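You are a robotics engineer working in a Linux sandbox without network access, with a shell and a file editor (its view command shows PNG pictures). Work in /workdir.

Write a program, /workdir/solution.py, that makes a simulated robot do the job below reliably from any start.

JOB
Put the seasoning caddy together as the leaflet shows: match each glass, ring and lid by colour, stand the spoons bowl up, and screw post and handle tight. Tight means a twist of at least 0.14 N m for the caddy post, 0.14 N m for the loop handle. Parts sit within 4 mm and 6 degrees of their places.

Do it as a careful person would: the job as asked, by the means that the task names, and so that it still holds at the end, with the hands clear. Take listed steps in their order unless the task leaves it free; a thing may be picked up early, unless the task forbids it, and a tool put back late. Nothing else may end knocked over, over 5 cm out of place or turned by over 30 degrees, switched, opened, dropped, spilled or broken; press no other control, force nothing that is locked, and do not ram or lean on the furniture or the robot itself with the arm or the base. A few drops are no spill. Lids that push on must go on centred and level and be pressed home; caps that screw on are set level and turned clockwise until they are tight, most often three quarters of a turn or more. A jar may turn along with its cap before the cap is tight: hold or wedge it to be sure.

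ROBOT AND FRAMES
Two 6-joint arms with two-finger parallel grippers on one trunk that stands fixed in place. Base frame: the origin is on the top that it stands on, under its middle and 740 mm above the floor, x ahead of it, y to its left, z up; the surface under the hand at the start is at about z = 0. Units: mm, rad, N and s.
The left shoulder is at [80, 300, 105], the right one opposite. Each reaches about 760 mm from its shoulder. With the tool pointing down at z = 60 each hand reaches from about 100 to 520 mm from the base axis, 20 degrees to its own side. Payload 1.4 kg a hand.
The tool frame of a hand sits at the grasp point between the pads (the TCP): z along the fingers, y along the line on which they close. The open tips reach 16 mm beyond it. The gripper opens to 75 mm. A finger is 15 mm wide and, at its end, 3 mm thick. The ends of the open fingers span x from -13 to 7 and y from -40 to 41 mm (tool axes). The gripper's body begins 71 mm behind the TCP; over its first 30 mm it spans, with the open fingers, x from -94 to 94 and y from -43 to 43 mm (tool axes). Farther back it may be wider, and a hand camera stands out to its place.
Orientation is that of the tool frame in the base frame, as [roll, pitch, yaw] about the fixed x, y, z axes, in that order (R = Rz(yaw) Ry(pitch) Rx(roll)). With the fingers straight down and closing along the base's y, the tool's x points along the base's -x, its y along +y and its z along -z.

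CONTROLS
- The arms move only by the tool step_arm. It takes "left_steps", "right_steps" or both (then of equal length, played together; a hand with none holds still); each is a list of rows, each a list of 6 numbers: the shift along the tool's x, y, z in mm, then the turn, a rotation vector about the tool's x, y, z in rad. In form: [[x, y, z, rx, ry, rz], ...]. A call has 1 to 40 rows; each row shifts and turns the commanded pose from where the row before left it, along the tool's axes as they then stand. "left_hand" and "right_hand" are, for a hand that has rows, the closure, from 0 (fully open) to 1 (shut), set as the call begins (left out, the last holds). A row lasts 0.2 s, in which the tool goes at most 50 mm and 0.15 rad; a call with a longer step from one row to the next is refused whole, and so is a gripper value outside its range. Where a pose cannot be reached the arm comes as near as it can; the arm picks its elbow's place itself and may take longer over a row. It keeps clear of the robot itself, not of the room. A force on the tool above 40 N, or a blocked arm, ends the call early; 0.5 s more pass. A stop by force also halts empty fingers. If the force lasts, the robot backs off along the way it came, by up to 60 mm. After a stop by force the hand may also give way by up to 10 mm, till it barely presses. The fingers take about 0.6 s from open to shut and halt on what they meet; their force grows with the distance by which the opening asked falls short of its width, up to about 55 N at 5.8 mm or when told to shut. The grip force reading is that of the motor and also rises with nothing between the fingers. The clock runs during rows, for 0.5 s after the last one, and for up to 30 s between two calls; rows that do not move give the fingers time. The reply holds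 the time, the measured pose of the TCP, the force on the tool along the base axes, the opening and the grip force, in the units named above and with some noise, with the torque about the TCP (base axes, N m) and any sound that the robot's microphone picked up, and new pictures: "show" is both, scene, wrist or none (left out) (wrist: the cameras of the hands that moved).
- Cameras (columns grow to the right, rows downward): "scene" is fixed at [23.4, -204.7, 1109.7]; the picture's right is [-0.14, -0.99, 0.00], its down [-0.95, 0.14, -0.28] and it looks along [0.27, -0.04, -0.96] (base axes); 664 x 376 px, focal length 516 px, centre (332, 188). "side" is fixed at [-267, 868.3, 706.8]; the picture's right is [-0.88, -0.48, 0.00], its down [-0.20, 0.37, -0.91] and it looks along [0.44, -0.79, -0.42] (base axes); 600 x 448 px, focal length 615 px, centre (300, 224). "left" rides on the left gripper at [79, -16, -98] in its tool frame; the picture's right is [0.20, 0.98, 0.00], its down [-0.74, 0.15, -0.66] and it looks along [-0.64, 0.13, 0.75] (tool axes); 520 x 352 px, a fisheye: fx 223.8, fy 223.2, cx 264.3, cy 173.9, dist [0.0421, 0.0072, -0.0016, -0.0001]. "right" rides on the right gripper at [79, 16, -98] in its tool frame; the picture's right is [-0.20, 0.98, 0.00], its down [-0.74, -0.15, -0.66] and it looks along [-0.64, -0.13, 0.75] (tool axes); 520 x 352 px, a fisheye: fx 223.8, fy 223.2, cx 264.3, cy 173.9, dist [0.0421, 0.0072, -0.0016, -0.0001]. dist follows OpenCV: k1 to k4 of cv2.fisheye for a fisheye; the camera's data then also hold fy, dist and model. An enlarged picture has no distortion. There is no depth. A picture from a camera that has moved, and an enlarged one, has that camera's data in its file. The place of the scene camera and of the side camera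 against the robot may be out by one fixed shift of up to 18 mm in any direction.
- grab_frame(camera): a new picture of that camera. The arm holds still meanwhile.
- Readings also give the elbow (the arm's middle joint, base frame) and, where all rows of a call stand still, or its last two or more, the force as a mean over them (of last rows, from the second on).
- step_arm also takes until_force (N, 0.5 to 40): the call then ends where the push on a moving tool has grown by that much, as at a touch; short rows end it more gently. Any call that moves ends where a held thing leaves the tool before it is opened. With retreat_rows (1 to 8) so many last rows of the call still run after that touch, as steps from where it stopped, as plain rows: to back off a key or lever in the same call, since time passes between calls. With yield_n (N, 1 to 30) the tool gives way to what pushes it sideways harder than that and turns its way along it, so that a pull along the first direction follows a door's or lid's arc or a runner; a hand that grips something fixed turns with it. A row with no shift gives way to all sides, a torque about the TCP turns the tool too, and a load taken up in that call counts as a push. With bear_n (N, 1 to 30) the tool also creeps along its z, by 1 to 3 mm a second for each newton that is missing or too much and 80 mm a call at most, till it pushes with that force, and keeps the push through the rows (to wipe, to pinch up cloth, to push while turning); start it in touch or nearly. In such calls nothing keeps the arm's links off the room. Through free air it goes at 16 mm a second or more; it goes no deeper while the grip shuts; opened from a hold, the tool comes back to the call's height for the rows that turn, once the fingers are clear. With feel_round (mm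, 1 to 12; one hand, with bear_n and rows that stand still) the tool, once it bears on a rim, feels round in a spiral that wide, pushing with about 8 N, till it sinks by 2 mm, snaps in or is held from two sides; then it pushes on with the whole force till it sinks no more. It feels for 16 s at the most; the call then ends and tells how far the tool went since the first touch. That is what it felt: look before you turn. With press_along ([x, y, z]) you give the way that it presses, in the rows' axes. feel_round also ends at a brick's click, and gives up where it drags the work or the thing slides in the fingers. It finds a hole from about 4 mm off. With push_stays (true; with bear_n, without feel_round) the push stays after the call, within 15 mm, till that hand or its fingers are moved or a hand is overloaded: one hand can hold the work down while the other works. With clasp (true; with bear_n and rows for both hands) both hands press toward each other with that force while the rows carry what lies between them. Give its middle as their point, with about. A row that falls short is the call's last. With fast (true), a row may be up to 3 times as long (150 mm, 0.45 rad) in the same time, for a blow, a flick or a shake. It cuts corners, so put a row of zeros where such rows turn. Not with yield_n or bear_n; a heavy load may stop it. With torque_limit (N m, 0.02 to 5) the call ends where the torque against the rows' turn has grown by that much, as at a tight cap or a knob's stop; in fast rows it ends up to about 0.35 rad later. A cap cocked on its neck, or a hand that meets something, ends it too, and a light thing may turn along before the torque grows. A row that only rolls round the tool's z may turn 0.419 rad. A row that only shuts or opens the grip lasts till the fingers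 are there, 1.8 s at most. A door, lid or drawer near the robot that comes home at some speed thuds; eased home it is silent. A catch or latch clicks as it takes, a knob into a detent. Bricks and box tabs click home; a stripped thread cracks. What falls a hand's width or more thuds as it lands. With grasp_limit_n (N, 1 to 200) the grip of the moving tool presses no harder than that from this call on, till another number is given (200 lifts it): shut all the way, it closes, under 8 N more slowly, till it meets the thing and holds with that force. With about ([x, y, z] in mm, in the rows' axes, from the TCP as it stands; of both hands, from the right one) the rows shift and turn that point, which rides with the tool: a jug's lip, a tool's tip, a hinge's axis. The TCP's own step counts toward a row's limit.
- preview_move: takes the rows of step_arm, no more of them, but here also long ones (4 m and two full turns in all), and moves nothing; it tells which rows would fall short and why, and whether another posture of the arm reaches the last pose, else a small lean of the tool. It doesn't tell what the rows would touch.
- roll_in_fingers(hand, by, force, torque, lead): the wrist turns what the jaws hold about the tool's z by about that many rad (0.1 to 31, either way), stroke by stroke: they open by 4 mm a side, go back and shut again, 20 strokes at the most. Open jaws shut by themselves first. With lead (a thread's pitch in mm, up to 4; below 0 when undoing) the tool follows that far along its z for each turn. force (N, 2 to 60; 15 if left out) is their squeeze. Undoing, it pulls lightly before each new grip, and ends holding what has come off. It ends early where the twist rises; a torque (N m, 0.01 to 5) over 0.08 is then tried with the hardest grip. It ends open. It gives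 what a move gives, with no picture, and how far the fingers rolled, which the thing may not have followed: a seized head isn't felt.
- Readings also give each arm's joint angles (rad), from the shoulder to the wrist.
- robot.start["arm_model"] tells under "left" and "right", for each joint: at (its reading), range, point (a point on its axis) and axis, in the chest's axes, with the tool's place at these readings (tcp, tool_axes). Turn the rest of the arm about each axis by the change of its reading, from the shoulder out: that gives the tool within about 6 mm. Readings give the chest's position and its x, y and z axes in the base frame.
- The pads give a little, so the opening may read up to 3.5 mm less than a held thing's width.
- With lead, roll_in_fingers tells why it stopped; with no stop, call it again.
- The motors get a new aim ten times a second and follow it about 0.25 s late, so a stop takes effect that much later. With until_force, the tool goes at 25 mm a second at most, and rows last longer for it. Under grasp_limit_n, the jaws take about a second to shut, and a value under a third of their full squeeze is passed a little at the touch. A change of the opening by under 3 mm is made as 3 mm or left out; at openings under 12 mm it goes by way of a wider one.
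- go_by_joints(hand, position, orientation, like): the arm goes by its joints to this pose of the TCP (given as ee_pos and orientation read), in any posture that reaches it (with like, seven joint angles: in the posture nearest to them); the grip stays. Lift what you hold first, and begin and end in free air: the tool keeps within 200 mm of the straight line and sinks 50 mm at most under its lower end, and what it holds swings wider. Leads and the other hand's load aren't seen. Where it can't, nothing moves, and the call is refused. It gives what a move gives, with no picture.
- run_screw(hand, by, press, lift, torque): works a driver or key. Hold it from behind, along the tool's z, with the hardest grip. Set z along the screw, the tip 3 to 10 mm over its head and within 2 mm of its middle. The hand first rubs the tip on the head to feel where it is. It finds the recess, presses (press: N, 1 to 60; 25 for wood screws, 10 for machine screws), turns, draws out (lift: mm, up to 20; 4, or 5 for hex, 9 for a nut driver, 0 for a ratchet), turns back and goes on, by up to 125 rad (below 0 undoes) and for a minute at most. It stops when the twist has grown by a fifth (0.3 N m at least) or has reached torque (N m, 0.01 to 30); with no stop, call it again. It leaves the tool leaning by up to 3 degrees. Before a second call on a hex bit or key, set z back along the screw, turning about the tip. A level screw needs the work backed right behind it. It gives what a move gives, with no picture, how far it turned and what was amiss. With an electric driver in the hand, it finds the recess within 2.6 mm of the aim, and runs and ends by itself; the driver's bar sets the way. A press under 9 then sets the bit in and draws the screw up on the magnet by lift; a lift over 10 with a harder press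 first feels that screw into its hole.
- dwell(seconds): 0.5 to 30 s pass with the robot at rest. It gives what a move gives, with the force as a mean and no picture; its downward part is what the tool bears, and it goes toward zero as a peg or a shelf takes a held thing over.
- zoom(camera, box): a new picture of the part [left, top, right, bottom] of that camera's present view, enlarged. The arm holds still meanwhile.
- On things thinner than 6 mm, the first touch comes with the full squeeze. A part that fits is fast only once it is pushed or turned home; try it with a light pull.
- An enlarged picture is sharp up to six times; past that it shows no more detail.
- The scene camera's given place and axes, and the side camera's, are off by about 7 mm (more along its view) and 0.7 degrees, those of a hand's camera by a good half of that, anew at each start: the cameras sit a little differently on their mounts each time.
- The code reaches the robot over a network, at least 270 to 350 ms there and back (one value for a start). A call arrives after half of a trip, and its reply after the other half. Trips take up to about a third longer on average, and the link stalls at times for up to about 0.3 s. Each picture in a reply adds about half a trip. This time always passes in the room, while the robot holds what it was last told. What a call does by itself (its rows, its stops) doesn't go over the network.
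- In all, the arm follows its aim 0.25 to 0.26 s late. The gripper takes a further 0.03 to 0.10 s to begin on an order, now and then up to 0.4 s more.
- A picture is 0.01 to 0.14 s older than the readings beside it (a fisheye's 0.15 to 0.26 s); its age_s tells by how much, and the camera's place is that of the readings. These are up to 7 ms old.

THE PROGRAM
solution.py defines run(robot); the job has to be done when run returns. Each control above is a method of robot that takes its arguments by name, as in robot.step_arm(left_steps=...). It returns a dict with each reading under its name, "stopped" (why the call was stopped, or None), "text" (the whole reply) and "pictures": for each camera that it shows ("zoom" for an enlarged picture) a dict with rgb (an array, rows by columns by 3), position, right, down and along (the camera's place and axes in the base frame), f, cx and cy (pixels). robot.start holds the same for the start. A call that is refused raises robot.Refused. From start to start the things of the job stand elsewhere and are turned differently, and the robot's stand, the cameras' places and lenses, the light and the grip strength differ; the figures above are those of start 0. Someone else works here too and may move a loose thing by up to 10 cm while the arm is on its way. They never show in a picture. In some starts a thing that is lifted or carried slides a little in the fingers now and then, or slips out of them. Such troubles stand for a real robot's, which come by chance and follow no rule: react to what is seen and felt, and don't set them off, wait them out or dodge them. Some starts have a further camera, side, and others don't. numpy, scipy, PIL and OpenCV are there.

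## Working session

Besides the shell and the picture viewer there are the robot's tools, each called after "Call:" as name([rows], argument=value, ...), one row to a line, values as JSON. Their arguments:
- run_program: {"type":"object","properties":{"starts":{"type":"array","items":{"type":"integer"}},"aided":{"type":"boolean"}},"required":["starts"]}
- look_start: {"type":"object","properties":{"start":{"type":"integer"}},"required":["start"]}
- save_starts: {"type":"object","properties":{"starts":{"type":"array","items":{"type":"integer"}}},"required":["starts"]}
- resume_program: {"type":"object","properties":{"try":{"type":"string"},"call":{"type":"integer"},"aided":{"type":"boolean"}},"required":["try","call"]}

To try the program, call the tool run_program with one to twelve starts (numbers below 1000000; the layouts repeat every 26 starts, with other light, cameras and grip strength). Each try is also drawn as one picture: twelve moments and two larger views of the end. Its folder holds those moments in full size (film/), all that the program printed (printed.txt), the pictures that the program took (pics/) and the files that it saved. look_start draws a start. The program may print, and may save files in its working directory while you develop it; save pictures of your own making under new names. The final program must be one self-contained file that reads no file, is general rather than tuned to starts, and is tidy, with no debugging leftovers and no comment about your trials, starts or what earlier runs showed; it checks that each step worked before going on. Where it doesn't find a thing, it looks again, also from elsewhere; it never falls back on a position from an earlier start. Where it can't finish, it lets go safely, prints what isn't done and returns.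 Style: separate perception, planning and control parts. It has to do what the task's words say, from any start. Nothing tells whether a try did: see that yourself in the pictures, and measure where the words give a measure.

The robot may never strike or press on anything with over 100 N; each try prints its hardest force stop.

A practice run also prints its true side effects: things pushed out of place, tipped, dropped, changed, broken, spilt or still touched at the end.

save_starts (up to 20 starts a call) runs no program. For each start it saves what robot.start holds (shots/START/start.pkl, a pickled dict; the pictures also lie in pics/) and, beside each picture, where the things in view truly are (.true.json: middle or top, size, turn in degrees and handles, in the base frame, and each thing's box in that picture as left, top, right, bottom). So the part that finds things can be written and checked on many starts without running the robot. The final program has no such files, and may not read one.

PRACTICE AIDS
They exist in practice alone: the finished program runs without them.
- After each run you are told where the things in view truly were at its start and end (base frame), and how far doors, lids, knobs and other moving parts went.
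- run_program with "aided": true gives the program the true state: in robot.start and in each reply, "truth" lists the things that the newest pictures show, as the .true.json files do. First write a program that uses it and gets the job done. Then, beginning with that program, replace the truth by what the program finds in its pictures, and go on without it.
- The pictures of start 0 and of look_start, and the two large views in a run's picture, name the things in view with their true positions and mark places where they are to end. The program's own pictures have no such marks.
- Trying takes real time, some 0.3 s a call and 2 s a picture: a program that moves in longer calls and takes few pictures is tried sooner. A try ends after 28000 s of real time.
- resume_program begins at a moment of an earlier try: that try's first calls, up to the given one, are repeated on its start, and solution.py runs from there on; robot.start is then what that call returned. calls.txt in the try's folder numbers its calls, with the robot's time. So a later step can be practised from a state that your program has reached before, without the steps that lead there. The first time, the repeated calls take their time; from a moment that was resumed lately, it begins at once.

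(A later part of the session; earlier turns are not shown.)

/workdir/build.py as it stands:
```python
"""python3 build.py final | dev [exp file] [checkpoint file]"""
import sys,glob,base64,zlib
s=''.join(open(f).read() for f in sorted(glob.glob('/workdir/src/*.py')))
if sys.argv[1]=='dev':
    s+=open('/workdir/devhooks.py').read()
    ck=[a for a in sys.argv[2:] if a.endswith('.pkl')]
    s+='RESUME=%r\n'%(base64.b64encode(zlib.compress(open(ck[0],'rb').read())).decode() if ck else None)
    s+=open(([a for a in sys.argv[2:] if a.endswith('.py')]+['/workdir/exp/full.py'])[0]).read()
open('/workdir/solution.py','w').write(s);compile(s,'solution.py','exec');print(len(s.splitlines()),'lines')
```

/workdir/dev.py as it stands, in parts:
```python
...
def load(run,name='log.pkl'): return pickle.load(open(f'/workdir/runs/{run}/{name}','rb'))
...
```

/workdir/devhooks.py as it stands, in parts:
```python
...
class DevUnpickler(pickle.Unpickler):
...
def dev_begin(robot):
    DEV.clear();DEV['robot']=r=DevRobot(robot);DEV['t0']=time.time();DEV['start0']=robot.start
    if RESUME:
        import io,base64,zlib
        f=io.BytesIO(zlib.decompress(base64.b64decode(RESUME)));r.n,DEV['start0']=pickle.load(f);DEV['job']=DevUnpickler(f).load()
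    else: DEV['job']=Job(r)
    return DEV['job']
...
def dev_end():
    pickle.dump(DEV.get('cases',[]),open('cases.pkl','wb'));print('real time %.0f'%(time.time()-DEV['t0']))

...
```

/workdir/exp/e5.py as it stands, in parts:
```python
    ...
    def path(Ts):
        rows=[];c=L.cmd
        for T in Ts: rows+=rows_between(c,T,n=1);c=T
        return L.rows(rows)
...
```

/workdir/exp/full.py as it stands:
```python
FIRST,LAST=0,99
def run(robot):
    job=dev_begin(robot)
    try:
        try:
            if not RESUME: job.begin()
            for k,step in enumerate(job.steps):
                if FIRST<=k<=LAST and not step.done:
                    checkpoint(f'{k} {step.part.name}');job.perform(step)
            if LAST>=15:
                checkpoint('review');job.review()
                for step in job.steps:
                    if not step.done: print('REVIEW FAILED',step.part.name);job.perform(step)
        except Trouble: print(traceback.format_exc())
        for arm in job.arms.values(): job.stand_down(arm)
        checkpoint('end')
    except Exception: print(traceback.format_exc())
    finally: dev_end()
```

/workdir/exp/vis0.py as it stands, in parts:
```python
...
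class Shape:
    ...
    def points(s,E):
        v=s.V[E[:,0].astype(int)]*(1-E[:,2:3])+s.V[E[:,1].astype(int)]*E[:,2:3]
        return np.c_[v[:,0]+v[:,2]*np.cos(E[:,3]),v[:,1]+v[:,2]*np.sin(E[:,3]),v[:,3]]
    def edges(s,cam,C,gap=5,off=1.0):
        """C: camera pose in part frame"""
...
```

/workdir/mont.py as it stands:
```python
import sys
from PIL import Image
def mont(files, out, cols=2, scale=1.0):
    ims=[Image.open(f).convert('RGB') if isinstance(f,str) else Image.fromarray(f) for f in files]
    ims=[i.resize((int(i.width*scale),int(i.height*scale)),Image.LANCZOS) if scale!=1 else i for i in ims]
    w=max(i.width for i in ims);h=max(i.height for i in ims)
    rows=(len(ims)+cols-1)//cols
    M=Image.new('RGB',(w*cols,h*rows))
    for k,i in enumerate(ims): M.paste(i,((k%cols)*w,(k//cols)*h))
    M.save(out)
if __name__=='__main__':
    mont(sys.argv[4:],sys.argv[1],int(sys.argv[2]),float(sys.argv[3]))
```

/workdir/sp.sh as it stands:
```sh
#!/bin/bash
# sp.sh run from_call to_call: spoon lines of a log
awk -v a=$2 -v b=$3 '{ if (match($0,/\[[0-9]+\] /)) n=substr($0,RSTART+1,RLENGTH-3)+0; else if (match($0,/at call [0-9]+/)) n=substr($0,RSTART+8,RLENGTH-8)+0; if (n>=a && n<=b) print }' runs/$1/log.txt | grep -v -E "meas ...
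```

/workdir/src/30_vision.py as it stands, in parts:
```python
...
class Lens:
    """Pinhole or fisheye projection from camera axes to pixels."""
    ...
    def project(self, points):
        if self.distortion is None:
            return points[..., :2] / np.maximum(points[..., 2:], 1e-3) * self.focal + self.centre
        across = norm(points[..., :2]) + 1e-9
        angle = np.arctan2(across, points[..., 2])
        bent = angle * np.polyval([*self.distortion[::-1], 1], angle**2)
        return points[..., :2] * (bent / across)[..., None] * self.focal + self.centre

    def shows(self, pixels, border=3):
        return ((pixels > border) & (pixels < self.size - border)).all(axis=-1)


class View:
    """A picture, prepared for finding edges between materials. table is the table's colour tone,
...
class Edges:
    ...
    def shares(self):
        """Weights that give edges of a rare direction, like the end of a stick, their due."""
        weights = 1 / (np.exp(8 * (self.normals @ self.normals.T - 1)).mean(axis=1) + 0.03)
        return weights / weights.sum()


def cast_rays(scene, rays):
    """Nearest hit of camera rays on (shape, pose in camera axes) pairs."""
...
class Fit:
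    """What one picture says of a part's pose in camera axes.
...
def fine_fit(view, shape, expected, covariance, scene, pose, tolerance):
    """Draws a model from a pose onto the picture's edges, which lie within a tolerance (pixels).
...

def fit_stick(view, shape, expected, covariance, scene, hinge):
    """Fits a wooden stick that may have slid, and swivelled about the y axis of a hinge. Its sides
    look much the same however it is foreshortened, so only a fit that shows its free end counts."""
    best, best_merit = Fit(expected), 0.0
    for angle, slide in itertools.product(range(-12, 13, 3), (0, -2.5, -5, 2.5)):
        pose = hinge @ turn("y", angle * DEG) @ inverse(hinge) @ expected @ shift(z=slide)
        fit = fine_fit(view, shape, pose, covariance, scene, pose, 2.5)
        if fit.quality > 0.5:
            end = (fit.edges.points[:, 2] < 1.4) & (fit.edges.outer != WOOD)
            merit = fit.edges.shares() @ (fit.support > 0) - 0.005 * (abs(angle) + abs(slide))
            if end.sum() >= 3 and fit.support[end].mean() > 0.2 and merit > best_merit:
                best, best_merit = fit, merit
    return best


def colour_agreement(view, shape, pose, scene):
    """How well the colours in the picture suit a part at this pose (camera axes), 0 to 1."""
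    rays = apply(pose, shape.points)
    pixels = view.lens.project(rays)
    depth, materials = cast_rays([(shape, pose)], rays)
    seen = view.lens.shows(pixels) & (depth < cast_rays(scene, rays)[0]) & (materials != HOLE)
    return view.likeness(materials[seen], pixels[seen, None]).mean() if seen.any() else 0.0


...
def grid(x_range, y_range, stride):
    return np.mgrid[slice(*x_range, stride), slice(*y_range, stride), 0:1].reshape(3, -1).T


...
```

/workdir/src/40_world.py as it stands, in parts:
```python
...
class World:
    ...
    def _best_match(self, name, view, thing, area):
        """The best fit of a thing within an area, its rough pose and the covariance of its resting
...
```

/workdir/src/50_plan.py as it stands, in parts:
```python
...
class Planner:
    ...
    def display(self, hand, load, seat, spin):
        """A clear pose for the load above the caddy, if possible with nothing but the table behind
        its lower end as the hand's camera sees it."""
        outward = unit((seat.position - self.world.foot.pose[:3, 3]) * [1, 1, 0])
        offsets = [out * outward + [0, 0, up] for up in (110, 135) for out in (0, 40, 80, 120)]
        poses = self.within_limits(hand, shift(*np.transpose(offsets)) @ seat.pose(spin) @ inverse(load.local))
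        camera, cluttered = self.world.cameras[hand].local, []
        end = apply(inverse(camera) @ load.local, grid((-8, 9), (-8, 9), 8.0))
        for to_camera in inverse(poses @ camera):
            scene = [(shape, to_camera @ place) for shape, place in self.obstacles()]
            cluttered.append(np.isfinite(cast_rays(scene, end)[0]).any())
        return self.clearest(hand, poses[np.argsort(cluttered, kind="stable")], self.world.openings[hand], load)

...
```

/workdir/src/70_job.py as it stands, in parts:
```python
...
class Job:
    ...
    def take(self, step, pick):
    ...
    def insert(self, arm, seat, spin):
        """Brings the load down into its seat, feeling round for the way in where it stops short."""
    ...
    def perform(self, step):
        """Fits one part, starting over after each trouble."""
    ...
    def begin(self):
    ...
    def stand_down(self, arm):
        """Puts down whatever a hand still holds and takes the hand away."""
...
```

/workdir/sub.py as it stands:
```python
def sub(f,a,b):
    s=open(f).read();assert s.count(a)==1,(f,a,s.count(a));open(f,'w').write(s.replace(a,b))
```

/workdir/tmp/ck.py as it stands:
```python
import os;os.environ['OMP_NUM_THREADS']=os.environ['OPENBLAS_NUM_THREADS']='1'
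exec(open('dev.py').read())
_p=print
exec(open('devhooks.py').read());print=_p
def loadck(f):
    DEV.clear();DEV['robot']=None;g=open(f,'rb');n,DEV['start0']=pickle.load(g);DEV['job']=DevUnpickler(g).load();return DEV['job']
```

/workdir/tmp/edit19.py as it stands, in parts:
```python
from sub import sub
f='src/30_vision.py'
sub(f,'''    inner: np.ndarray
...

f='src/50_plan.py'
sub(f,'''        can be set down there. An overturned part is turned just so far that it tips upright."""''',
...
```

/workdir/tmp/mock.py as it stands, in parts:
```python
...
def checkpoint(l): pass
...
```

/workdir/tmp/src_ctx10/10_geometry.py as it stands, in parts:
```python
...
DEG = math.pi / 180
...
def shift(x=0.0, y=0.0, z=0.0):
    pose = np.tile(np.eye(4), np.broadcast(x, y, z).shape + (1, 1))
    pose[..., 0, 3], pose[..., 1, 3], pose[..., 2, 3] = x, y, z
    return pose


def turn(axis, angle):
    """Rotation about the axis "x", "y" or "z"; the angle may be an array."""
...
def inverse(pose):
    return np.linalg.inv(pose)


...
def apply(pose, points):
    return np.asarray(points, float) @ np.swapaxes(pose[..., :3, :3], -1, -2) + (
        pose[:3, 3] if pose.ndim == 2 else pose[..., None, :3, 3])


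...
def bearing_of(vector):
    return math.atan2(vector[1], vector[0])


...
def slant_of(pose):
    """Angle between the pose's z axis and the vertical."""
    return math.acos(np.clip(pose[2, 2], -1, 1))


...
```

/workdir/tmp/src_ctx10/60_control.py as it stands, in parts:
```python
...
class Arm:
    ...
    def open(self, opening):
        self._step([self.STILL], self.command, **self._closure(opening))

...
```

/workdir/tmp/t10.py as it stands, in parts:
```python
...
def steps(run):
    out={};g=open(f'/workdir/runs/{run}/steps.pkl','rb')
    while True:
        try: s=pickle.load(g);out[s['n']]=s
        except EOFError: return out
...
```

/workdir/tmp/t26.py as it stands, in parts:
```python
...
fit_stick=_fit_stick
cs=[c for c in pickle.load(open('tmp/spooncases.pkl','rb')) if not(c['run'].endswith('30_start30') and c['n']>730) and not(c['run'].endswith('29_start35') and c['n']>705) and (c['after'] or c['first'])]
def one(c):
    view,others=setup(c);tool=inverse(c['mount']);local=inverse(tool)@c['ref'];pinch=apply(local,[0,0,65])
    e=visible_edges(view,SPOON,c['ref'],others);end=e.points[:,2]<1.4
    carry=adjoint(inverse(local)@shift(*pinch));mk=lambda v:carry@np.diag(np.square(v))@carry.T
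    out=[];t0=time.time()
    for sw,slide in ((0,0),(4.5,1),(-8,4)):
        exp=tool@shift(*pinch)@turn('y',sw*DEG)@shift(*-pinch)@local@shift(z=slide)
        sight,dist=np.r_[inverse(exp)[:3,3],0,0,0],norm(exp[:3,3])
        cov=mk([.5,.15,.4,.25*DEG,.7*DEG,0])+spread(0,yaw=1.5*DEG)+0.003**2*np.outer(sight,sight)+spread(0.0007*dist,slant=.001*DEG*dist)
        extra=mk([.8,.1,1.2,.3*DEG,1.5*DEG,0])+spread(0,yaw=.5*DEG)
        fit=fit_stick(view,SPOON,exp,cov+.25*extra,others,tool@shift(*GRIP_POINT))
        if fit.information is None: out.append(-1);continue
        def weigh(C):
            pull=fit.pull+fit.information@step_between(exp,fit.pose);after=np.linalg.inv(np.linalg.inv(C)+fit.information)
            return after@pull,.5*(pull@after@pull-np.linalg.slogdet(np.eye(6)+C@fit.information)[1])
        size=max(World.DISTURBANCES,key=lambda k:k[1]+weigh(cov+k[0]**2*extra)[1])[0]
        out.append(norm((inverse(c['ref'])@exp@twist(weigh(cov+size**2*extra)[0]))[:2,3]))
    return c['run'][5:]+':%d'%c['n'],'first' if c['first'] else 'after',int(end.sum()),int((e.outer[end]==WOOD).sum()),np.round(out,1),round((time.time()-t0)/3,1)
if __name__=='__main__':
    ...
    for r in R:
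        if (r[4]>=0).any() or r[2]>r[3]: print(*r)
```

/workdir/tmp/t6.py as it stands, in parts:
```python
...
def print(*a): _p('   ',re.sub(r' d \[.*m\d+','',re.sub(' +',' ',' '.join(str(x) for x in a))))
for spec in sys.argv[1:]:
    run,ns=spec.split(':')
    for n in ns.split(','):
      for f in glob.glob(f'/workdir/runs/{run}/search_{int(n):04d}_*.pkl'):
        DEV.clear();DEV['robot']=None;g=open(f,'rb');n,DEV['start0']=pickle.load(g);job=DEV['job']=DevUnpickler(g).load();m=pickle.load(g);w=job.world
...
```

```bash
cd /workdir && cat > tmp/edit21.py <<'E'
from sub import sub
f='src/30_vision.py'
s=open(f).read();a=s.index('def fit_stick(');b=s.index('def colour_agreement(')
s=s[:a]+'''def fit_stick(view, shape, expected, covariance, scene, hinge):
    """Fits a wooden stick that may have slid, and swivelled about the y axis of a hinge. Its sides
    look much the same however it is foreshortened, so it takes a clear view of its free end."""
    angles, slides = np.mgrid[-12:13:3, -5:3:2.5].reshape(2, -1)
    poses = hinge @ turn("y", angles * DEG) @ inverse(hinge) @ expected @ shift(z=slides)
    depth, background = cast_rays(scene, poses[:, :3, 3])
    best, best_merit = Fit(expected), 0.0
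    if depth.min() < 1 or WOOD in background or not view.lens.shows(view.lens.project(poses[:, :3, 3])).all():
        return best
    for pose, unlikeliness in zip(poses, 0.005 * (np.abs(angles) + np.abs(slides))):
        fit = fine_fit(view, shape, pose, covariance, scene, pose, 2.5)
        if fit.quality > 0.5:
            end, merit = fit.support[fit.edges.points[:, 2] < 1.6], fit.edges.shares() @ (fit.support > 0)
            if len(end) >= 3 and end.mean() > 0.2 and merit - unlikeliness > best_merit:
                best, best_merit = fit, merit - unlikeliness
    return best


'''+s[b:]
open(f,'w').write(s)
sub('src/50_plan.py',"grid((-8, 9), (-8, 9), 8.0)","grid((-16, 17), (-16, 17), 8.0)")
E
python3 -c "import sys;sys.path.insert(0,'/workdir');exec(open('tmp/edit21.py').read())"
sed -i "s/ and (c\['after'\] or c\['first'\])\]/]/; s/<1.4/<1.6/; s/'first' if c\['first'\] else 'after'/'first' if c['first'] else 'after' if c['after'] else 'wide'/; s/if (r\[4\]>=0).any() or r\[2\]>r\[3\]: print/if (r[4]>=0).any() and (r[1]!='wide' or r[4].max()>2): print/" tmp/t26.py; echo "    print('wide measured',sum(r[1]=='wide' and (r[4]>=0).any() for r in R))" >> tmp/t26.py; time python3 tmp/t26.py
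```

```text
203 all none 125
026_start4:42 wide 6 0 [4.2 4.2 3.6] 1.0
026_start4:45 wide 6 0 [4.1 4.4 3.8] 1.0
026_start4:48 wide 6 0 [-1.   4.1  4. ] 0.7
026_start4:51 wide 6 0 [-1.  -1.   3.8] 0.3
026_start4:80 wide 6 0 [1.  0.9 2.9] 1.0
026_start4:177 wide 6 0 [1.  2.3 0.9] 1.1
027_start11:44 wide 6 0 [-1.  -1.   2.9] 0.3
027_start11:47 wide 6 0 [1.4 2.3 2.2] 1.0
027_start11:56 wide 6 0 [1.4 2.4 2.4] 1.0
027_start11:79 wide 6 0 [0.7 8.2 0.6] 1.0
027_start11:85 after 10 0 [1.  0.8 1.5] 1.1
027_start11:103 after 10 0 [1.5 0.8 2.1] 1.0
027_start11:120 after 10 0 [1.7 1.7 2.3] 1.1
027_start11:138 after 10 0 [1.7 1.7 2.3] 1.0
028_start29:580 wide 6 0 [0.5 2.1 2.6] 0.7
028_start29:654 wide 7 0 [ 3.5  2.5 -1. ] 0.9
028_start29:656 wide 7 0 [ 3.6  3.7 -1. ] 0.9
028_start37:533 wide 6 0 [2.5 2.8 2.4] 0.8
028_start37:556 wide 6 0 [1.6 2.2 2.3] 1.1
028_start37:558 wide 6 0 [ 1.6  2.2 -1. ] 0.8
028_start37:564 wide 6 0 [1.5 2.2 2.1] 1.2
028_start37:568 after 10 0 [2.2 2.5 2. ] 1.3
028_start37:615 after 9 0 [0.3 0.3 0.4] 1.5
028_start38:569 after 12 0 [0.3 0.3 0.7] 0.9
028_start38:577 after 12 0 [0.6 0.5 1.1] 0.9
029_start31:604 after 11 0 [1.3 1.4 1.7] 1.1
029_start31:720 first 15 0 [0.1 0.4 1.2] 0.9
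029_start35:655 after 10 0 [0.7 1.  0.7] 1.1
029_start35:705 first 10 0 [0.  0.1 0.1] 1.0
030_start28:501 wide 6 0 [-1.  -1.   2.6] 0.6
030_start28:511 after 12 2 [1.7 3.5 1.8] 1.4
030_start28:680 after 10 0 [3.4 4.4 3.7] 1.1
030_start28:746 wide 7 0 [-1.   1.6  2.1] 0.9
030_start28:752 wide 7 0 [-1.  -1.   2.1] 0.4
030_start28:755 wide 7 0 [-1.   0.9  2.3] 0.8
030_start30:589 first 10 0 [0.2 0.  0.5] 0.9
030_start30:607 after 10 0 [0.2 0.7 0.2] 0.9
030_start30:623 after 10 0 [0.2 0.1 0.3] 0.9
wide measured 61
real	1m45.723s
user	3m28.013s
sys	0m1.434s
```

```bash
cd /workdir && python3 tmp/t6.py 030_start36:770 2>&1 | cut -c1-900; python3 - <<'E'
import cv2
im=cv2.imread('/workdir/tmp/v0770.jpg');print(im.shape)
h,w=im.shape[:2];cv2.imwrite('/workdir/tmp/a.png',cv2.resize(im,(1100,int(h*1100/w)),interpolation=cv2.INTER_AREA))
E
```

```text
     [770] search scene spoon 4: NO q 0.67 0.22 0.25 0.24 0.19 0.44 0.38 0.26 0.35 0.32 0.33 0.23 0.27 0.40 0.31 0.44 0.29 0.28 0.42 0.41 0.67 0.22 0.25 0.44 0.43 0.44 0.38 0.26 0.35 0.32 0.33 0.23 0.27 0.40 0.31 0.44 0.29 0.28 0.42 0.41 c [0. 0.53 0.26 0.01 0.55 0.42 0.01 0.43 0. 0.01 0. 0.47 0.03 0. 0.53 0.26 0.4 0.74 0.42 0.01 0.43 0. 0.01 0. 0.47 0.03] a [0.47 0.52 0.01 0.01 0.01 0. 0.01 0.01 0.01 0.01 0.16 0.4 0.01 0.47 0.52 0.01 0.24 0.73 0. 0.01 0.01 0.01 0.01 0.16 0.4 0.01] slant 19.4 T[ 295 -426 36] y70 t90 err[-234.1 -107.7 237.1]
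(752, 1328, 3)
```

View /workdir/tmp/a.png

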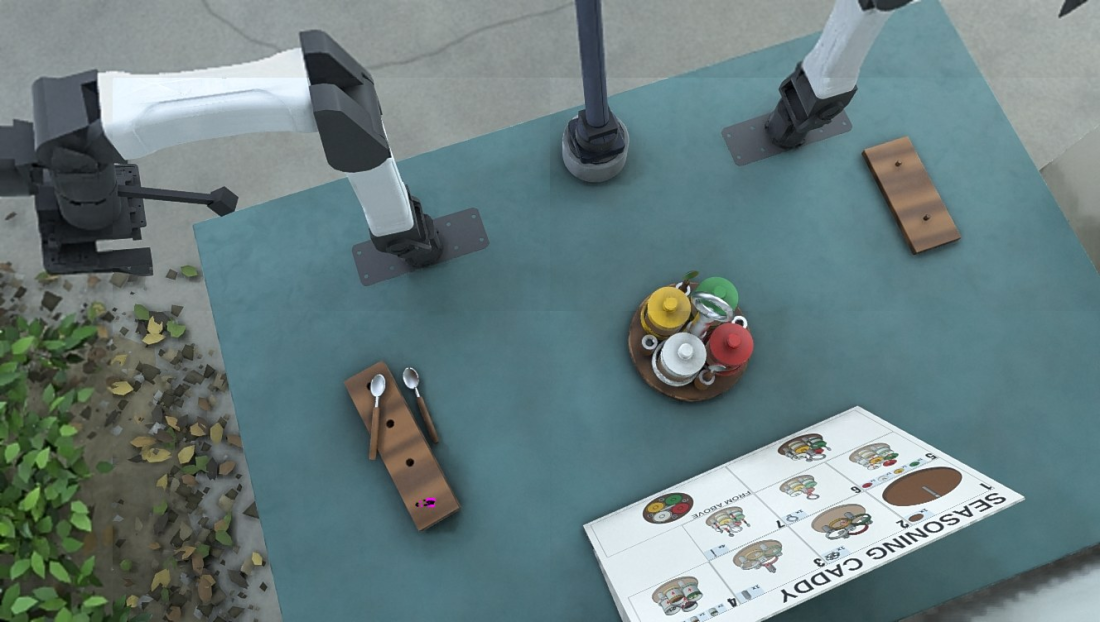

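```bash
cd /workdir && cat > tmp/t27.py <<'E'
exec(open('tmp/t6.py').read().split("for spec in")[0])
f=glob.glob(f'/workdir/runs/{sys.argv[1]}/search_{int(sys.argv[2]):04d}_*.pkl')[0]
DEV.clear();DEV['robot']=None;g=open(f,'rb');n,DEV['start0']=pickle.load(g);job=DEV['job']=DevUnpickler(g).load();m=pickle.load(g);w=job.world
DEV['robot']=type('R',(),dict(n=n,truth=m['truth']))();th=[t for t in w.things if t.name==m['thing']][0]
v=View(cv2.imdecode(m['png'],1),Lens(**m['lens']),m['table'],w.cameras[m['name']].pose[2,:3]);cam=w.cameras[m['name']].pose
DEV['fits']=[];DEV['cas']=[];DEV['tas']=[]
r=w._best_match(m['name'],v,th,w.WORK_AREA)
for f,exp,cov,scene,shape in DEV['fits']:
    a,b=cam@exp,cam@f.pose;_p(apply(a,[0,0,99]).round(),round(bearing_of(a[:3,2])/DEG),'->',apply(b,[0,0,99]).round(),round(bearing_of(b[:3,2])/DEG),round(slant_of(b)/DEG),'q%.2f'%f.quality)
_p(np.array(DEV['cas']),np.array(DEV['tas']),bool(r))
_p([ (t['centre'],t['yaw'],t['tilt']) for t in m['truth'] if 'spoon' in t['name']])
E
python3 tmp/t27.py 030_start36 770
```

```text
[ 436. -376.  104.] 107 -> [ 442. -375.  103.] -8 4 q0.67
[  38. -597.   99.] 14 -> [  41. -597.   99.] -125 0 q0.22
[  22. -738.   99.] 14 -> [   5. -728.  100.] -93 0 q0.25
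[ 293. -390.  131.] 14 -> [ 279. -385.  131.] 14 0 q0.44
[ 363. -424.  122.] 14 -> [ 369. -421.  119.] 47 14 q0.43
[  -9. -731.    4.] 160 -> [  -2. -756.    3.] 163 90 q0.44
[  -2. -756.    3.] 163 -> [  -4. -762.    7.] 167 90 q0.38
[  69. -759.    4.] -20 -> [  57. -785.    7.] -25 90 q0.26
[  57. -785.    7.] -25 -> [  54. -792.    8.] -31 90 q0.35
[  -9. -699.    4.] 160 -> [  -4. -693.    7.] 169 90 q0.32
[  -4. -693.    7.] 169 -> [  26. -694.    4.] 163 90 q0.33
[  69. -727.    4.] -20 -> [ 103. -719.   11.] -25 90 q0.23
[ -14. -645.    4.] 140 -> [  -2. -646.    2.] 137 90 q0.27
[  -2. -646.    2.] 137 -> [  26. -643.    0.] 130 90 q0.40
[  50. -698.    4.] -40 -> [  83. -691.   10.] -44 90 q0.31
[  83. -691.   10.] -44 -> [  83. -690.   11.] -46 90 q0.44
[  -9. -663.    4.] -160 -> [ -24. -633.   -1.] -174 90 q0.29
[ -24. -633.   -1.] -174 -> [ -23. -632.    1.] -174 90 q0.28
[  69. -635.    4.] 20 -> [  98. -663.   23.] -2 90 q0.42
[  98. -663.   23.] -2 -> [  99. -662.   24.] -3 90 q0.41
[0.   0.53 0.26 0.4  0.74 0.42 0.01 0.43 0.   0.01 0.   0.47 0.03] [0.47 0.52 0.01 0.24 0.73 0.   0.01 0.01 0.01 0.01 0.16 0.4  0.01] False
[([267.0, 31.0, 78.0], 84.0, 0), ([295.0, -426.0, 36.0], 70.0, 90), ([394.0, 17.0, 78.0], 60.0, 0), ([293.0, -366.0, 4.0], 95.0, 90)]
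```

```bash
cd /workdir && sed -i 's/^r=w._best_match.*/r=w._best_match(m["name"],v,th,np.array(eval(sys.argv[3])) if len(sys.argv)>3 else w.WORK_AREA)/' tmp/t27.py && python3 tmp/t27.py 030_start36 770 "((130,570),(-620,-180))"
```

```text
[ 436. -376.  104.] 107 -> [ 442. -375.  103.] -8 4 q0.67
[ 362. -423.  123.] 14 -> [ 371. -417.  119.] 50 17 q0.47
[ 355. -429.  111.] 14 -> [ 371. -421.  108.] 41 22 q0.45
[ 293. -390.  131.] 14 -> [ 278. -385.  131.] 9 0 q0.46
[ 278. -390.  131.] 14 -> [ 267. -383.  131.] 114 1 q0.58
[ 265. -404.   32.] 160 -> [ 266. -405.   48.] 161 86 q0.97
[ 266. -405.   48.] 161 -> [ 266. -405.   49.] 161 86 q1.00
[ 343. -432.   26.] -20 -> [ 343. -432.   26.] -20 90 q0.00
[ 256. -413.   25.] -20 -> [ 256. -413.   25.] -21 89 q0.00
[ 178. -385.   10.] 160 -> [ 192. -387.  -27.] 156 111 q0.00
[ 260. -392.   24.] 70 -> [ 262. -388.   20.] 70 92 q0.19
[ 231. -470.   12.] -110 -> [ 236. -452.   17.] -104 86 q0.16
[ 260. -408.   24.] -60 -> [ 260. -409.   24.] -61 89 q0.04
[ 219. -337.    9.] 120 -> [ 219. -337.    9.] 120 90 q0.00
[0.   0.79 0.64 0.39 0.1  0.5  0.77 0.   0.04 0.12 0.05 0.06 0.03] [ 0.47  0.68  0.57  0.26  0.93  0.82 -0.2   0.95  0.95  0.89  0.89  0.72  0.85] True
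[([267.0, 31.0, 78.0], 84.0, 0), ([295.0, -426.0, 36.0], 70.0, 90), ([394.0, 17.0, 78.0], 60.0, 0), ([293.0, -366.0, 4.0], 95.0, 90)]
```

```bash
cd /workdir && cat > exp/peck2.py <<'E'
def run(robot):
    job=dev_begin(robot)
    try:
        job.begin();w=job.world
        job.perform(job.steps[0]);take=Job.take;N=[0]
        def taking(job,step,pick):
            arm=take(job,step,pick);N[0]+=1
            if N[0]==2: step.offers=2;print('FORCED to the table')
            return arm
        Job.take=taking
        for step in job.steps[-4:]:
            try: checkpoint(step.part.name);job.perform(step)
            except Trouble as t:
                print('FAILED',t);[job.stand_down(a) for a in job.arms.values()]
        for arm in job.arms.values(): job.stand_down(arm)
        checkpoint('end')
    except Exception: print(traceback.format_exc())
    finally: dev_end()
E
python3 build.py dev exp/peck2.py && timeout 500 python3 tmp/mock.py "[2,5,9]" "[1]" 2>&1 | tail -8 | cut -c1-400
```

```text
2743 lines
2 1 OK t1006 rf:l20 g9 | p:l20 g18 | gg:r20 g14 | rg:r30 g14 | wg:r20 g14 | yg:r45 g5 | gl:r25 g11 | rl:r20 g11 | wl:r15 g12 | yl:l-10 g12 | lh:l25 g25 | s4:r40 g5 | s3:r25 g4 | s2:r30 g5 | s1:r30 g4 | rev g40
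5 1 OK t1051 rf:l35 g9 | p:l30 g18 | yg:l20 g13 | gg:r15 g15 | rg:r30 g15 | wg:r30 g12 | yl:r15 g12 | gl:r15 g12 | rl:r15 g12 | wl:r15 g12 | lh:l40 g26 | s4:r30 g4 | s3:r30 g4 | s2:r30 g5 | s1:r25 g5 | rev g34
9 1 OK t1050 rf:l35 g9 | p:l35 g18 | yg:l25 g15 | gg:r15 g16 | rg:r30 g16 | wg:r30 g12 | yl:r20 g11 | gl:r15 g12 | rl:r20 g11 | wl:r15 g12 | lh:l45 g25 | s4:r25 g4 | s3:r30 g4 | s2:r30 g4 | s1:r25 g5 | rev g37
```

Call:
run_program(starts=[28,54,57,63], aided=true)

```text
start 28: the program ran to its end; ended at 403 s after 183 calls; force stops 0; side effects: none; picture: runs/031_start28/film.png
truly, at the start (base frame, mm): caddy foot middle [345.0, 16.0, 40.0], turned -105.0 degrees; chilli flakes glass middle [475.0, -143.0, 38.0], turned -95.0 degrees; red lid middle [461.0, -223.0, 15.0], turned -84.0 degrees; seasoning spoon middle [311.0, -325.0, 63.0], turned -87.0 degrees; sugar glass middle [356.0, -158.0, 38.0], turned -91.0 degrees; white lid middle [337.0, -235.0, 15.0], turned -85.0 degrees; seasoning spoon middle [371.0, -322.0, 63.0], turned -87.0 degrees; fish sauce glass middle [174.0, 260.0, 38.0], turned -69.0 degrees; yellow lid middle [150.0, 360.0, 15.0], turned -103.0 degrees; seasoning spoon middle [431.0, -319.0, 63.0], turned -87.0 degrees; vinegar glass middle [147.0, -105.0, 38.0], turned -124.0 degrees; green lid middle [226.0, -273.0, 15.0], turned -58.0 degrees; seasoning spoon middle [491.0, -316.0, 63.0], turned -87.0 degrees; ring frame middle [364.0, 227.0, 26.0], turned -91.0 degrees; caddy post middle [271.0, 461.0, 44.0], turned -50.0 degrees; loop handle middle [344.0, 522.0, 51.0], turned -50.0 degrees
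truly, at the end (base frame, mm): caddy foot middle [345.0, 16.0, 40.0], turned -105.0 degrees; chilli flakes glass middle [475.0, -143.0, 38.0], turned -95.0 degrees; red lid middle [461.0, -223.0, 15.0], turned -84.0 degrees; seasoning spoon middle [345.0, -48.0, 78.0], turned 29.0 degrees; sugar glass middle [356.0, -158.0, 38.0], turned -91.0 degrees; white lid middle [337.0, -235.0, 15.0], turned -85.0 degrees; seasoning spoon middle [281.0, 16.0, 78.0], turned 56.0 degrees; fish sauce glass middle [174.0, 260.0, 38.0], turned -69.0 degrees; yellow lid middle [150.0, 360.0, 15.0], turned -103.0 degrees; seasoning spoon middle [408.0, 15.0, 78.0], turned 48.0 degrees; vinegar glass middle [147.0, -105.0, 38.0], turned -124.0 degrees; green lid middle [226.0, -273.0, 15.0], turned -58.0 degrees; seasoning spoon middle [345.0, 80.0, 78.0], turned 53.0 degrees; ring frame middle [345.0, 16.0, 42.0], turned -90.0 degrees; caddy post middle [271.0, 461.0, 44.0], turned -50.0 degrees; loop handle middle [344.0, 522.0, 51.0], turned -50.0 degrees

start 54: the program ran to its end; ended at 437 s after 187 calls; force stops 0; side effects: none; picture: runs/031_start54/film.png
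truly, at the start (base frame, mm): caddy foot middle [345.0, 16.0, 40.0], turned -105.0 degrees; chilli flakes glass middle [475.0, -143.0, 38.0], turned -95.0 degrees; red lid middle [461.0, -223.0, 15.0], turned -84.0 degrees; seasoning spoon middle [311.0, -325.0, 63.0], turned -87.0 degrees; sugar glass middle [356.0, -158.0, 38.0], turned -91.0 degrees; white lid middle [337.0, -235.0, 15.0], turned -85.0 degrees; seasoning spoon middle [371.0, -322.0, 63.0], turned -87.0 degrees; fish sauce glass middle [174.0, 260.0, 38.0], turned -69.0 degrees; yellow lid middle [150.0, 360.0, 15.0], turned -103.0 degrees; seasoning spoon middle [431.0, -319.0, 63.0], turned -87.0 degrees; vinegar glass middle [147.0, -105.0, 38.0], turned -124.0 degrees; green lid middle [226.0, -273.0, 15.0], turned -58.0 degrees; seasoning spoon middle [491.0, -316.0, 63.0], turned -87.0 degrees; ring frame middle [364.0, 227.0, 26.0], turned -91.0 degrees; caddy post middle [271.0, 461.0, 44.0], turned -50.0 degrees; loop handle middle [344.0, 522.0, 51.0], turned -50.0 degrees
truly, at the end (base frame, mm): caddy foot middle [345.0, 16.0, 40.0], turned -105.0 degrees; chilli flakes glass middle [475.0, -143.0, 38.0], turned -95.0 degrees; red lid middle [461.0, -223.0, 15.0], turned -84.0 degrees; seasoning spoon middle [347.0, -48.0, 78.0], turned 29.0 degrees; sugar glass middle [356.0, -158.0, 38.0], turned -91.0 degrees; white lid middle [337.0, -235.0, 15.0], turned -85.0 degrees; seasoning spoon middle [281.0, 15.0, 78.0], turned 56.0 degrees; fish sauce glass middle [174.0, 260.0, 38.0], turned -69.0 degrees; yellow lid middle [150.0, 360.0, 15.0], turned -103.0 degrees; seasoning spoon middle [408.0, 17.0, 78.0], turned 54.0 degrees; vinegar glass middle [147.0, -105.0, 38.0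], turned -124.0 degrees; green lid middle [226.0, -273.0, 15.0], turned -58.0 degrees; seasoning spoon middle [343.0, 81.0, 78.0], turned 41.0 degrees; ring frame middle [345.0, 16.0, 42.0], turned -89.0 degrees; caddy post middle [271.0, 461.0, 44.0], turned -50.0 degrees; loop handle middle [344.0, 522.0, 51.0], turned -50.0 degrees

start 57: the program ran to its end; ended at 338 s after 144 calls; force stops 0; side effects: none; picture: runs/031_start57/film.png
truly, at the start (base frame, mm): caddy foot middle [326.0, -123.0, 40.0], turned -114.0 degrees; chilli flakes glass middle [409.0, -309.0, 38.0], turned -102.0 degrees; red lid middle [447.0, -427.0, 15.0], turned -59.0 degrees; seasoning spoon middle [159.0, -478.0, 63.0], turned -119.0 degrees; sugar glass middle [318.0, -291.0, 38.0], turned -88.0 degrees; white lid middle [343.0, -395.0, 15.0], turned -89.0 degrees; seasoning spoon middle [212.0, -507.0, 63.0], turned -119.0 degrees; fish sauce glass middle [244.0, 54.0, 38.0], turned -59.0 degrees; yellow lid middle [127.0, 108.0, 15.0], turned -60.0 degrees; seasoning spoon middle [264.0, -537.0, 63.0], turned -119.0 degrees; vinegar glass middle [242.0, -296.0, 38.0], turned -91.0 degrees; green lid middle [221.0, -378.0, 15.0], turned -125.0 degrees; seasoning spoon middle [317.0, -566.0, 63.0], turned -119.0 degrees; ring frame middle [406.0, 136.0, 26.0], turned -91.0 degrees; caddy post middle [371.0, 280.0, 44.0], turned -89.0 degrees; loop handle middle [466.0, 281.0, 51.0], turned -89.0 degrees
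truly, at the end (base frame, mm): caddy foot middle [326.0, -123.0, 40.0], turned -114.0 degrees; chilli flakes glass middle [409.0, -309.0, 38.0], turned -102.0 degrees; red lid middle [447.0, -427.0, 15.0], turned -59.0 degrees; seasoning spoon middle [262.0, -124.0, 78.0], turned 38.0 degrees; sugar glass middle [318.0, -291.0, 38.0], turned -88.0 degrees; white lid middle [343.0, -395.0, 15.0], turned -89.0 degrees; seasoning spoon middle [326.0, -188.0, 78.0], turned 25.0 degrees; fish sauce glass middle [244.0, 54.0, 38.0], turned -59.0 degrees; yellow lid middle [127.0, 108.0, 15.0], turned -60.0 degrees; seasoning spoon middle [326.0, -60.0, 78.0], turned 49.0 degrees; vinegar glass middle [242.0, -296.0, 38.0], turned -91.0 degrees; green lid middle [221.0, -378.0, 15.0], turned -125.0 degrees; seasoning spoon middle [390.0, -124.0, 78.0], turned 30.0 degrees; ring frame middle [326.0, -124.0, 42.0], turned -91.0 degrees; caddy post middle [371.0, 280.0, 44.0], turned -89.0 degrees; loop handle middle [466.0, 281.0, 51.0], turned -89.0 degrees

start 63: the program ran to its end; ended at 344 s after 155 calls; force stops 0; side effects: none; picture: runs/031_start63/film.png
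truly, at the start (base frame, mm): caddy foot middle [302.0, 25.0, 40.0], turned -70.0 degrees; chilli flakes glass middle [437.0, -181.0, 38.0], turned -85.0 degrees; red lid middle [443.0, -257.0, 15.0], turned -94.0 degrees; seasoning spoon middle [290.0, -379.0, 63.0], turned -120.0 degrees; sugar glass middle [347.0, -193.0, 38.0], turned -78.0 degrees; white lid middle [331.0, -273.0, 15.0], turned -96.0 degrees; seasoning spoon middle [342.0, -409.0, 63.0], turned -120.0 degrees; fish sauce glass middle [121.0, 126.0, 38.0], turned -86.0 degrees; yellow lid middle [259.0, 357.0, 15.0], turned -96.0 degrees; seasoning spoon middle [394.0, -439.0, 63.0], turned -120.0 degrees; vinegar glass middle [209.0, -170.0, 38.0], turned -113.0 degrees; green lid middle [192.0, -260.0, 15.0], turned -61.0 degrees; seasoning spoon middle [446.0, -469.0, 63.0], turned -120.0 degrees; ring frame middle [400.0, 230.0, 26.0], turned -90.0 degrees; caddy post middle [382.0, 369.0, 44.0], turned -83.0 degrees; loop handle middle [476.0, 380.0, 51.0], turned -83.0 degrees
truly, at the end (base frame, mm): caddy foot middle [302.0, 25.0, 40.0], turned -70.0 degrees; chilli flakes glass middle [437.0, -181.0, 38.0], turned -85.0 degrees; red lid middle [443.0, -257.0, 15.0], turned -94.0 degrees; seasoning spoon middle [303.0, -39.0, 78.0], turned -132.0 degrees; sugar glass middle [347.0, -193.0, 38.0], turned -78.0 degrees; white lid middle [331.0, -273.0, 15.0], turned -96.0 degrees; seasoning spoon middle [238.0, 24.0, 78.0], turned -116.0 degrees; fish sauce glass middle [121.0, 126.0, 38.0], turned -86.0 degrees; yellow lid middle [259.0, 357.0, 15.0], turned -96.0 degrees; seasoning spoon middle [365.0, 26.0, 78.0], turned -129.0 degrees; vinegar glass middle [209.0, -170.0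, 38.0], turned -113.0 degrees; green lid middle [192.0, -260.0, 15.0], turned -61.0 degrees; seasoning spoon middle [300.0, 89.0, 78.0], turned -112.0 degrees; ring frame middle [302.0, 25.0, 42.0], turned -89.0 degrees; caddy post middle [382.0, 369.0, 44.0], turned -83.0 degrees; loop handle middle [476.0, 380.0, 51.0], turned -83.0 degrees
```

```bash
cd /workdir; for s in 28 54; do echo == $s; W=150 ./sp.sh 031_start$s 30 999 | grep -v "checkpoint" | sed -E 's/ T\[.*//' | head -70; done
```

```text
== 28
pick spoon 4 right [0 0 65] 8.7 291 35 6.0
 [42] right spoon 4: q 0.76 0.77 d [0.3 -0.3 0.1] [-0.5 0.2 -2.3] m0 slant 0.3
 [45] right spoon 4: q 0.70 0.76 d [-1. 0.1 0.3] [1. -0.3 12.8] m2 slant 1.0
 [49] right spoon 4: q 0.99 d [0.6 3. 1.3] [0.1 -2.4 0.] m3 slant 1.2
DISPLAY [-0. -0. 110.]
 [51] right spoon 4: q 0.86 d [-0.1 0.1 0.1] [-0.2 0.2 1.] m1 slant 0.3
 [60] right spoon 4: q 0.70 0.66 d [-0.2 0.3 0.1] [-0.5 0.4 -11.1] m1 slant 0.7
pick spoon 3 right [0 0 65] 8.7 291 25 5.3
 [63] right spoon 3: q 0.72 0.70 d [0. -0.6 0.] [0.6 0.9 -0.5] m0 slant 1.1
 [65] right spoon 3: q 0.67 0.67 d [0.3 0.5 -0.5] [0. 0.3 2.3] m3 slant 0.5
 [69] right spoon 3: hid q 0.00 d [0. -0. 0.] [0. 0. 0.] m0 slant 0.6
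FORCED to the table
 [72] right spoon 3: q 0.86 d [1.7 -0.1 -1.8] [1. 0.2 -1.] m6 slant 1.3
 [74] right spoon 3: hid q 0.00 d [0. 0. 0.] [-0. 0. -0.] m0 slant 0.4
 [76] right spoon 3: hid q 0.00 d [0. -0. 0.] [0. -0. 0.] m0 slant 0.3
WIGGLE 2.5
 [79] right spoon 3: hid q 0.00 d [-0. 0. -0.] [0. -0. 0.] m0 slant 1.0
 [83] right spoon 3: q 0.70 0.82 d [1.8 0.5 0.] [-0.8 3.7 -12.6] m3 slant 4.4
pick spoon 3 right [0 0 65] 8.7 64 30 3.0
 [86] right spoon 3: q 0.81 d [1.4 -0.2 0.1] [0.3 0.4 -1.6] m2 slant 4.6
 [89] right spoon 3: q 0.72 0.79 d [0.5 -0.2 -0.6] [0.6 0.5 -9.2] m2 slant 5.0
 [94] right spoon 3: q 0.86 d [-2.1 -3.2 1.1] [0.2 -3.7 0.9] m7 slant 1.4
DISPLAY [-0. -0. 110.]
 [96] right spoon 3: q 0.88 d [2.3 1.2 -2.2] [0.7 1.8 0.1] m23 slant 2.4
DISPLAY [-0. -0. 110.]
 [111] right spoon 3: q 0.84 d [-5.2 -4.7 4.] [-0.4 -6.7 0.4] m72 slant 5.5
DISPLAY [-0. -0. 110.]
 [120] right spoon 3: q 0.81 d [1.8 1.5 -1.] [0.2 1.9 0.6] m7 slant 1.0
 [136] right spoon 3: q 0.88 d [-0.5 0.6 -0.2] [-0.4 1.5 1.1] m2 slant 1.4
pick spoon 2 right [0 0 65] 8.7 273 20 4.7
 [139] right spoon 2: q 0.80 d [0.6 0.3 0.1] [-0.5 -0.5 -0.4] m0 slant 0.6
 [141] right spoon 2: q 0.79 d [-0. -0.4 -0.5] [0.5 0.7 0.1] m1 slant 0.2
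 [145] right spoon 2: hid q 0.00 d [-0. 0. -0.] [-0. -0. 0.] m0 slant 0.5
DISPLAY [-119.99 1.26 110.]
 [148] right spoon 2: q 0.92 d [1.5 0.2 0.7] [0.8 1. -0.8] m3 slant 1.3
 [157] right spoon 2: q 0.74 0.76 d [-0.8 -1.4 0.2] [-0.3 -0.9 -5.2] m1 slant 0.6
pick spoon 1 right [0 0 65] 8.7 292 20 4.0
 [160] right spoon 1: q 0.71 0.67 d [-0.8 0. 0.1] [0.6 -1.8 -0.2] m1 slant 1.8
 [162] right spoon 1: q 0.82 d [0.4 0.5 -0.2] [-0. 0.2 1.5] m2 slant 2.1
 [166] right spoon 1: hid q 0.00 d [-0. 0. 0.] [0. -0. 0.] m0 slant 1.9
DISPLAY [-0. -0. 110.]
 [168] right spoon 1: hid q 0.00 d [-0. -0. -0.] [-0. -0. 0.] m0 slant 0.5
 [178] right spoon 1: q 0.85 d [0. 0.1 -0.1] [-0.1 0.8 -13.5] m1 slant 0.6
real time 699
== 54
pick spoon 4 right [0 0 65] 8.7 291 30 5.9
 [34] right spoon 4: q 0.74 0.71 d [-0.8 -0.2 -0.3] [0.4 -0.4 0.2] m0 slant 0.5
 [36] right spoon 4: q 0.64 0.66 d [1.4 -0.2 -0.4] [-0.5 0.2 6.5] m1 slant 0.2
 [41] right spoon 4: q 0.94 d [0.8 -0.3 2.4] [-0.6 0.7 -0.2] m6 slant 1.0
DISPLAY [-0. -0. 110.]
 [43] right spoon 4: q 0.79 d [0.1 0. 0.1] [-0.1 0. -0.4] m0 slant 0.4
 [62] right spoon 4: q 0.71 0.76 d [-0.7 0.2 0.2] [-0.3 -0.1 -7.2] m0 slant 0.3
pick spoon 3 right [0 0 65] 8.7 291 25 5.3
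 [65] right spoon 3: q 0.73 0.72 d [-0.3 0.1 -0.1] [0.3 0.9 0.5] m0 slant 1.0
 [67] right spoon 3: q 0.65 0.67 d [0.8 0.5 -0.4] [-0.6 0.3 3.2] m1 slant 0.4
 [72] right spoon 3: hid q 0.00 d [-0. 0. 0.] [0. 0. -0.] m0 slant 1.1
FORCED to the table
 [75] right spoon 3: q 0.91 d [0.5 0.5 0.8] [0.4 0.5 0.9] m2 slant 0.8
 [78] right spoon 3: q 0.86 d [-0.1 -0.3 0.1] [0. -0.2 0.4] m0 slant 0.7
 [80] right spoon 3: hid q 0.00 d [0. 0. -0.] [0. -0. 0.] m0 slant 0.9
WIGGLE 2.5
 [83] right spoon 3: q 0.86 d [-0.1 -0.2 0.1] [-0. -0.1 0.1] m0 slant 1.5
 [87] right spoon 3: q 0.72 0.85 d [3.2 1.6 0.1] [-0.7 2.2 -14.9] m4 slant 3.9
pick spoon 3 right [0 0 65] 8.7 60 30 3.0
 [90] right spoon 3: q 0.78 d [1.6 0.1 1.2] [0.1 -0.6 -1.9] m3 slant 3.8
 [93] right spoon 3: q 0.73 0.79 d [0.6 -0.7 -0.2] [0.6 1.7 -7.3] m1 slant 5.1
 [98] right spoon 3: q 0.90 d [-3. -4. -1.5] [-0.2 -4.6 0.5] m9 slant 0.4
DISPLAY [-0. -0. 110.]
 [100] right spoon 3: q 0.87 d [0. -0.2 -0.] [0.2 -0.1 0.4] m1 slant 0.4
DISPLAY [-0. -0. 110.]
 [117] right spoon 3: q 0.82 d [-1.5 -1.8 0.1] [0.1 -2.4 0.1] m8 slant 1.2
 [132] right spoon 3: q 0.80 d [-0.3 0.6 -0.3] [-0.3 1.5 7.5] m2 slant 1.5
pick spoon 2 right [0 0 65] 8.7 273 20 4.7
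 [135] right spoon 2: q 0.79 d [0.2 -0.2 0.1] [-1.1 -0.3 0.2] m0 slant 1.1
 [137] right spoon 2: q 0.83 d [-0.1 -0.2 -0.2] [0.3 0.4 -2.3] m2 slant 0.7
 [141] right spoon 2: hid q 0.00 d [-0. -0. -0.] [-0. 0. 0.] m0 slant 0.5
DISPLAY [-119.98 -2.19 110.]
 [144] right spoon 2: q 0.85 d [-0.3 -0.2 0.5] [-0.3 -0.1 1.3] m1 slant 0.2
 [159] right spoon 2: q 0.81 d [-0.2 0.3 0.] [-0.8 0.5 -1.5] m1 slant 1.1
pick spoon 1 right [0 0 65] 8.7 291 20 4.1
 [162] right spoon 1: q 0.69 0.72 d [-0.7 0.4 0.1] [-0.3 -0.7 0.5] m0 slant 0.6
 [164] right spoon 1: q 0.80 d [-0.1 0.6 -0.1] [0.1 0.1 1.] m1 slant 0.7
 [169] right spoon 1: hid q 0.00 d [-0. 0. -0.] [-0. -0. -0.] m0 slant 0.6
DISPLAY [1.07 -79.99 110.]
 [171] right spoon 1: q 0.73 d [1. 0.4 0.6] [0.3 0.6 -0.5] m1 slant 0.9
 [182] right spoon 1: q 0.80 d [-0.2 0.2 -0.1] [-0.1 0.8 -11.7] m1 slant 0.6
real time 757
```

```bash
cd /workdir && for s in 57 63; do echo == $s; W=150 ./sp.sh 031_start$s 30 999 | grep -A1 -E "DISPLAY|Trouble|FORCED" | grep -v "^--" | sed -E 's/ err.*//' ; done; W=150 ./sp.sh 031_start28 83 136 | grep -E "spoon 3|TEXT" | sed -E 's/ d \[.*m[0-9]+//'; python3 mont.py tmp/a.png 4 0.55 runs/031_start28/v0168.jpg runs/031_start28/v0096.jpg runs/031_start28/v0111.jpg runs/031_start28/v0120.jpg
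```

```text
== 57
DISPLAY [-0. -0. 110.]
 [55] right spoon 4: q 0.70 d [0.2 0.6 2.8] [-0.3 0.3 2.] m9 slant 0.1 T[378 -114 186] y32 t2
FORCED to the table
DISPLAY [-0.52 40. 110.]
 [79] right spoon 3: q 0.78 d [-0.5 -0.4 0.1] [0.1 -0.6 -0.1] m0 slant 0.2 T[327 -21 188] y47 t1
DISPLAY [2.33 -79.97 110.]
 [106] right spoon 2: q 0.85 d [-1.6 -1. 3.3] [0.2 -2.1 1.3] m12 slant 1.6 T[326 -273 190] y25 t0
DISPLAY [-104.37 29.41 138.99]
 [131] right spoon 1: q 0.86 d [1.9 1. -0.1] [0.4 1.5 0.4] m2 slant 7.5 T[155 -96 213] y38 t7
== 63
DISPLAY [-0. -0. 110.]
 [43] right spoon 4: q 0.85 d [-1.3 -1.1 1.] [0.7 0.9 0.5] m4 slant 0.6 T[324 70 184] y-114 t1
FORCED to the table
DISPLAY [-0. -0. 110.]
 [64] right spoon 3: q 0.81 d [-0.3 0.8 -0.4] [0.4 -0.3 -0.2] m2 slant 1.3 T[367 26 190] y-130 t0
DISPLAY [-0.32 -0.33 109.58]
 [79] right spoon 3: q 0.79 d [-0.1 -0.2 0.1] [-0.1 -0. 0.1] m0 slant 0.8 T[367 27 187] y-130 t1
DISPLAY [-0.51 -0.52 109.34]
 [91] right spoon 3: q 0.78 d [0.1 0.1 0.1] [-0.1 -0.2 0.1] m0 slant 1.1 T[366 27 190] y-130 t0
DISPLAY [-119.88 5.36 110.]
 [115] right spoon 2: q 0.82 d [-0.8 -0.4 -0.1] [0.3 1. -0.9] m1 slant 0.6 T[118 23 183] y-117 t1
DISPLAY [-4.93 -119.9 110.]
 [138] right spoon 1: q 0.69 d [0.3 0.6 -0.2] [0.2 -1. -0.1] m1 slant 1.4 T[299 -158 188] y-132 t2
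 [83] right spoon 3: q 0.70 0.82 slant 4.4 T[184 78 58] y59 t0 err[7.1 -2.6 5.8]
pick spoon 3 right [0 0 65] 8.7 64 30 3.0
 [86] right spoon 3: q 0.81 slant 4.6 T[184 78 58] y59 t0 err[7.7 -0.7 6.4]
 [89] right spoon 3: q 0.72 0.79 slant 5.0 T[184 78 58] y59 t0 err[7.2 -0.9 5.9]
 [94] right spoon 3: q 0.86 slant 1.4 T[186 79 135] y59 t1 err[5. -3.8 6.6]
 [96] right spoon 3: q 0.88 slant 2.4 T[408 17 190] y46 t1 err[6.8 -7.5 -1.]
 [111] right spoon 3: q 0.84 slant 5.5 T[409 16 190] y48 t7 err[5. -5.9 1.9]
 [120] right spoon 3: q 0.81 slant 1.0 T[410 17 187] y48 t0 err[6.5 -6.2 -0.8]
 [136] right spoon 3: q 0.88 slant 1.4 T[408 15 78] y48 t0 err[5.7 -4.9 -0.8]
```

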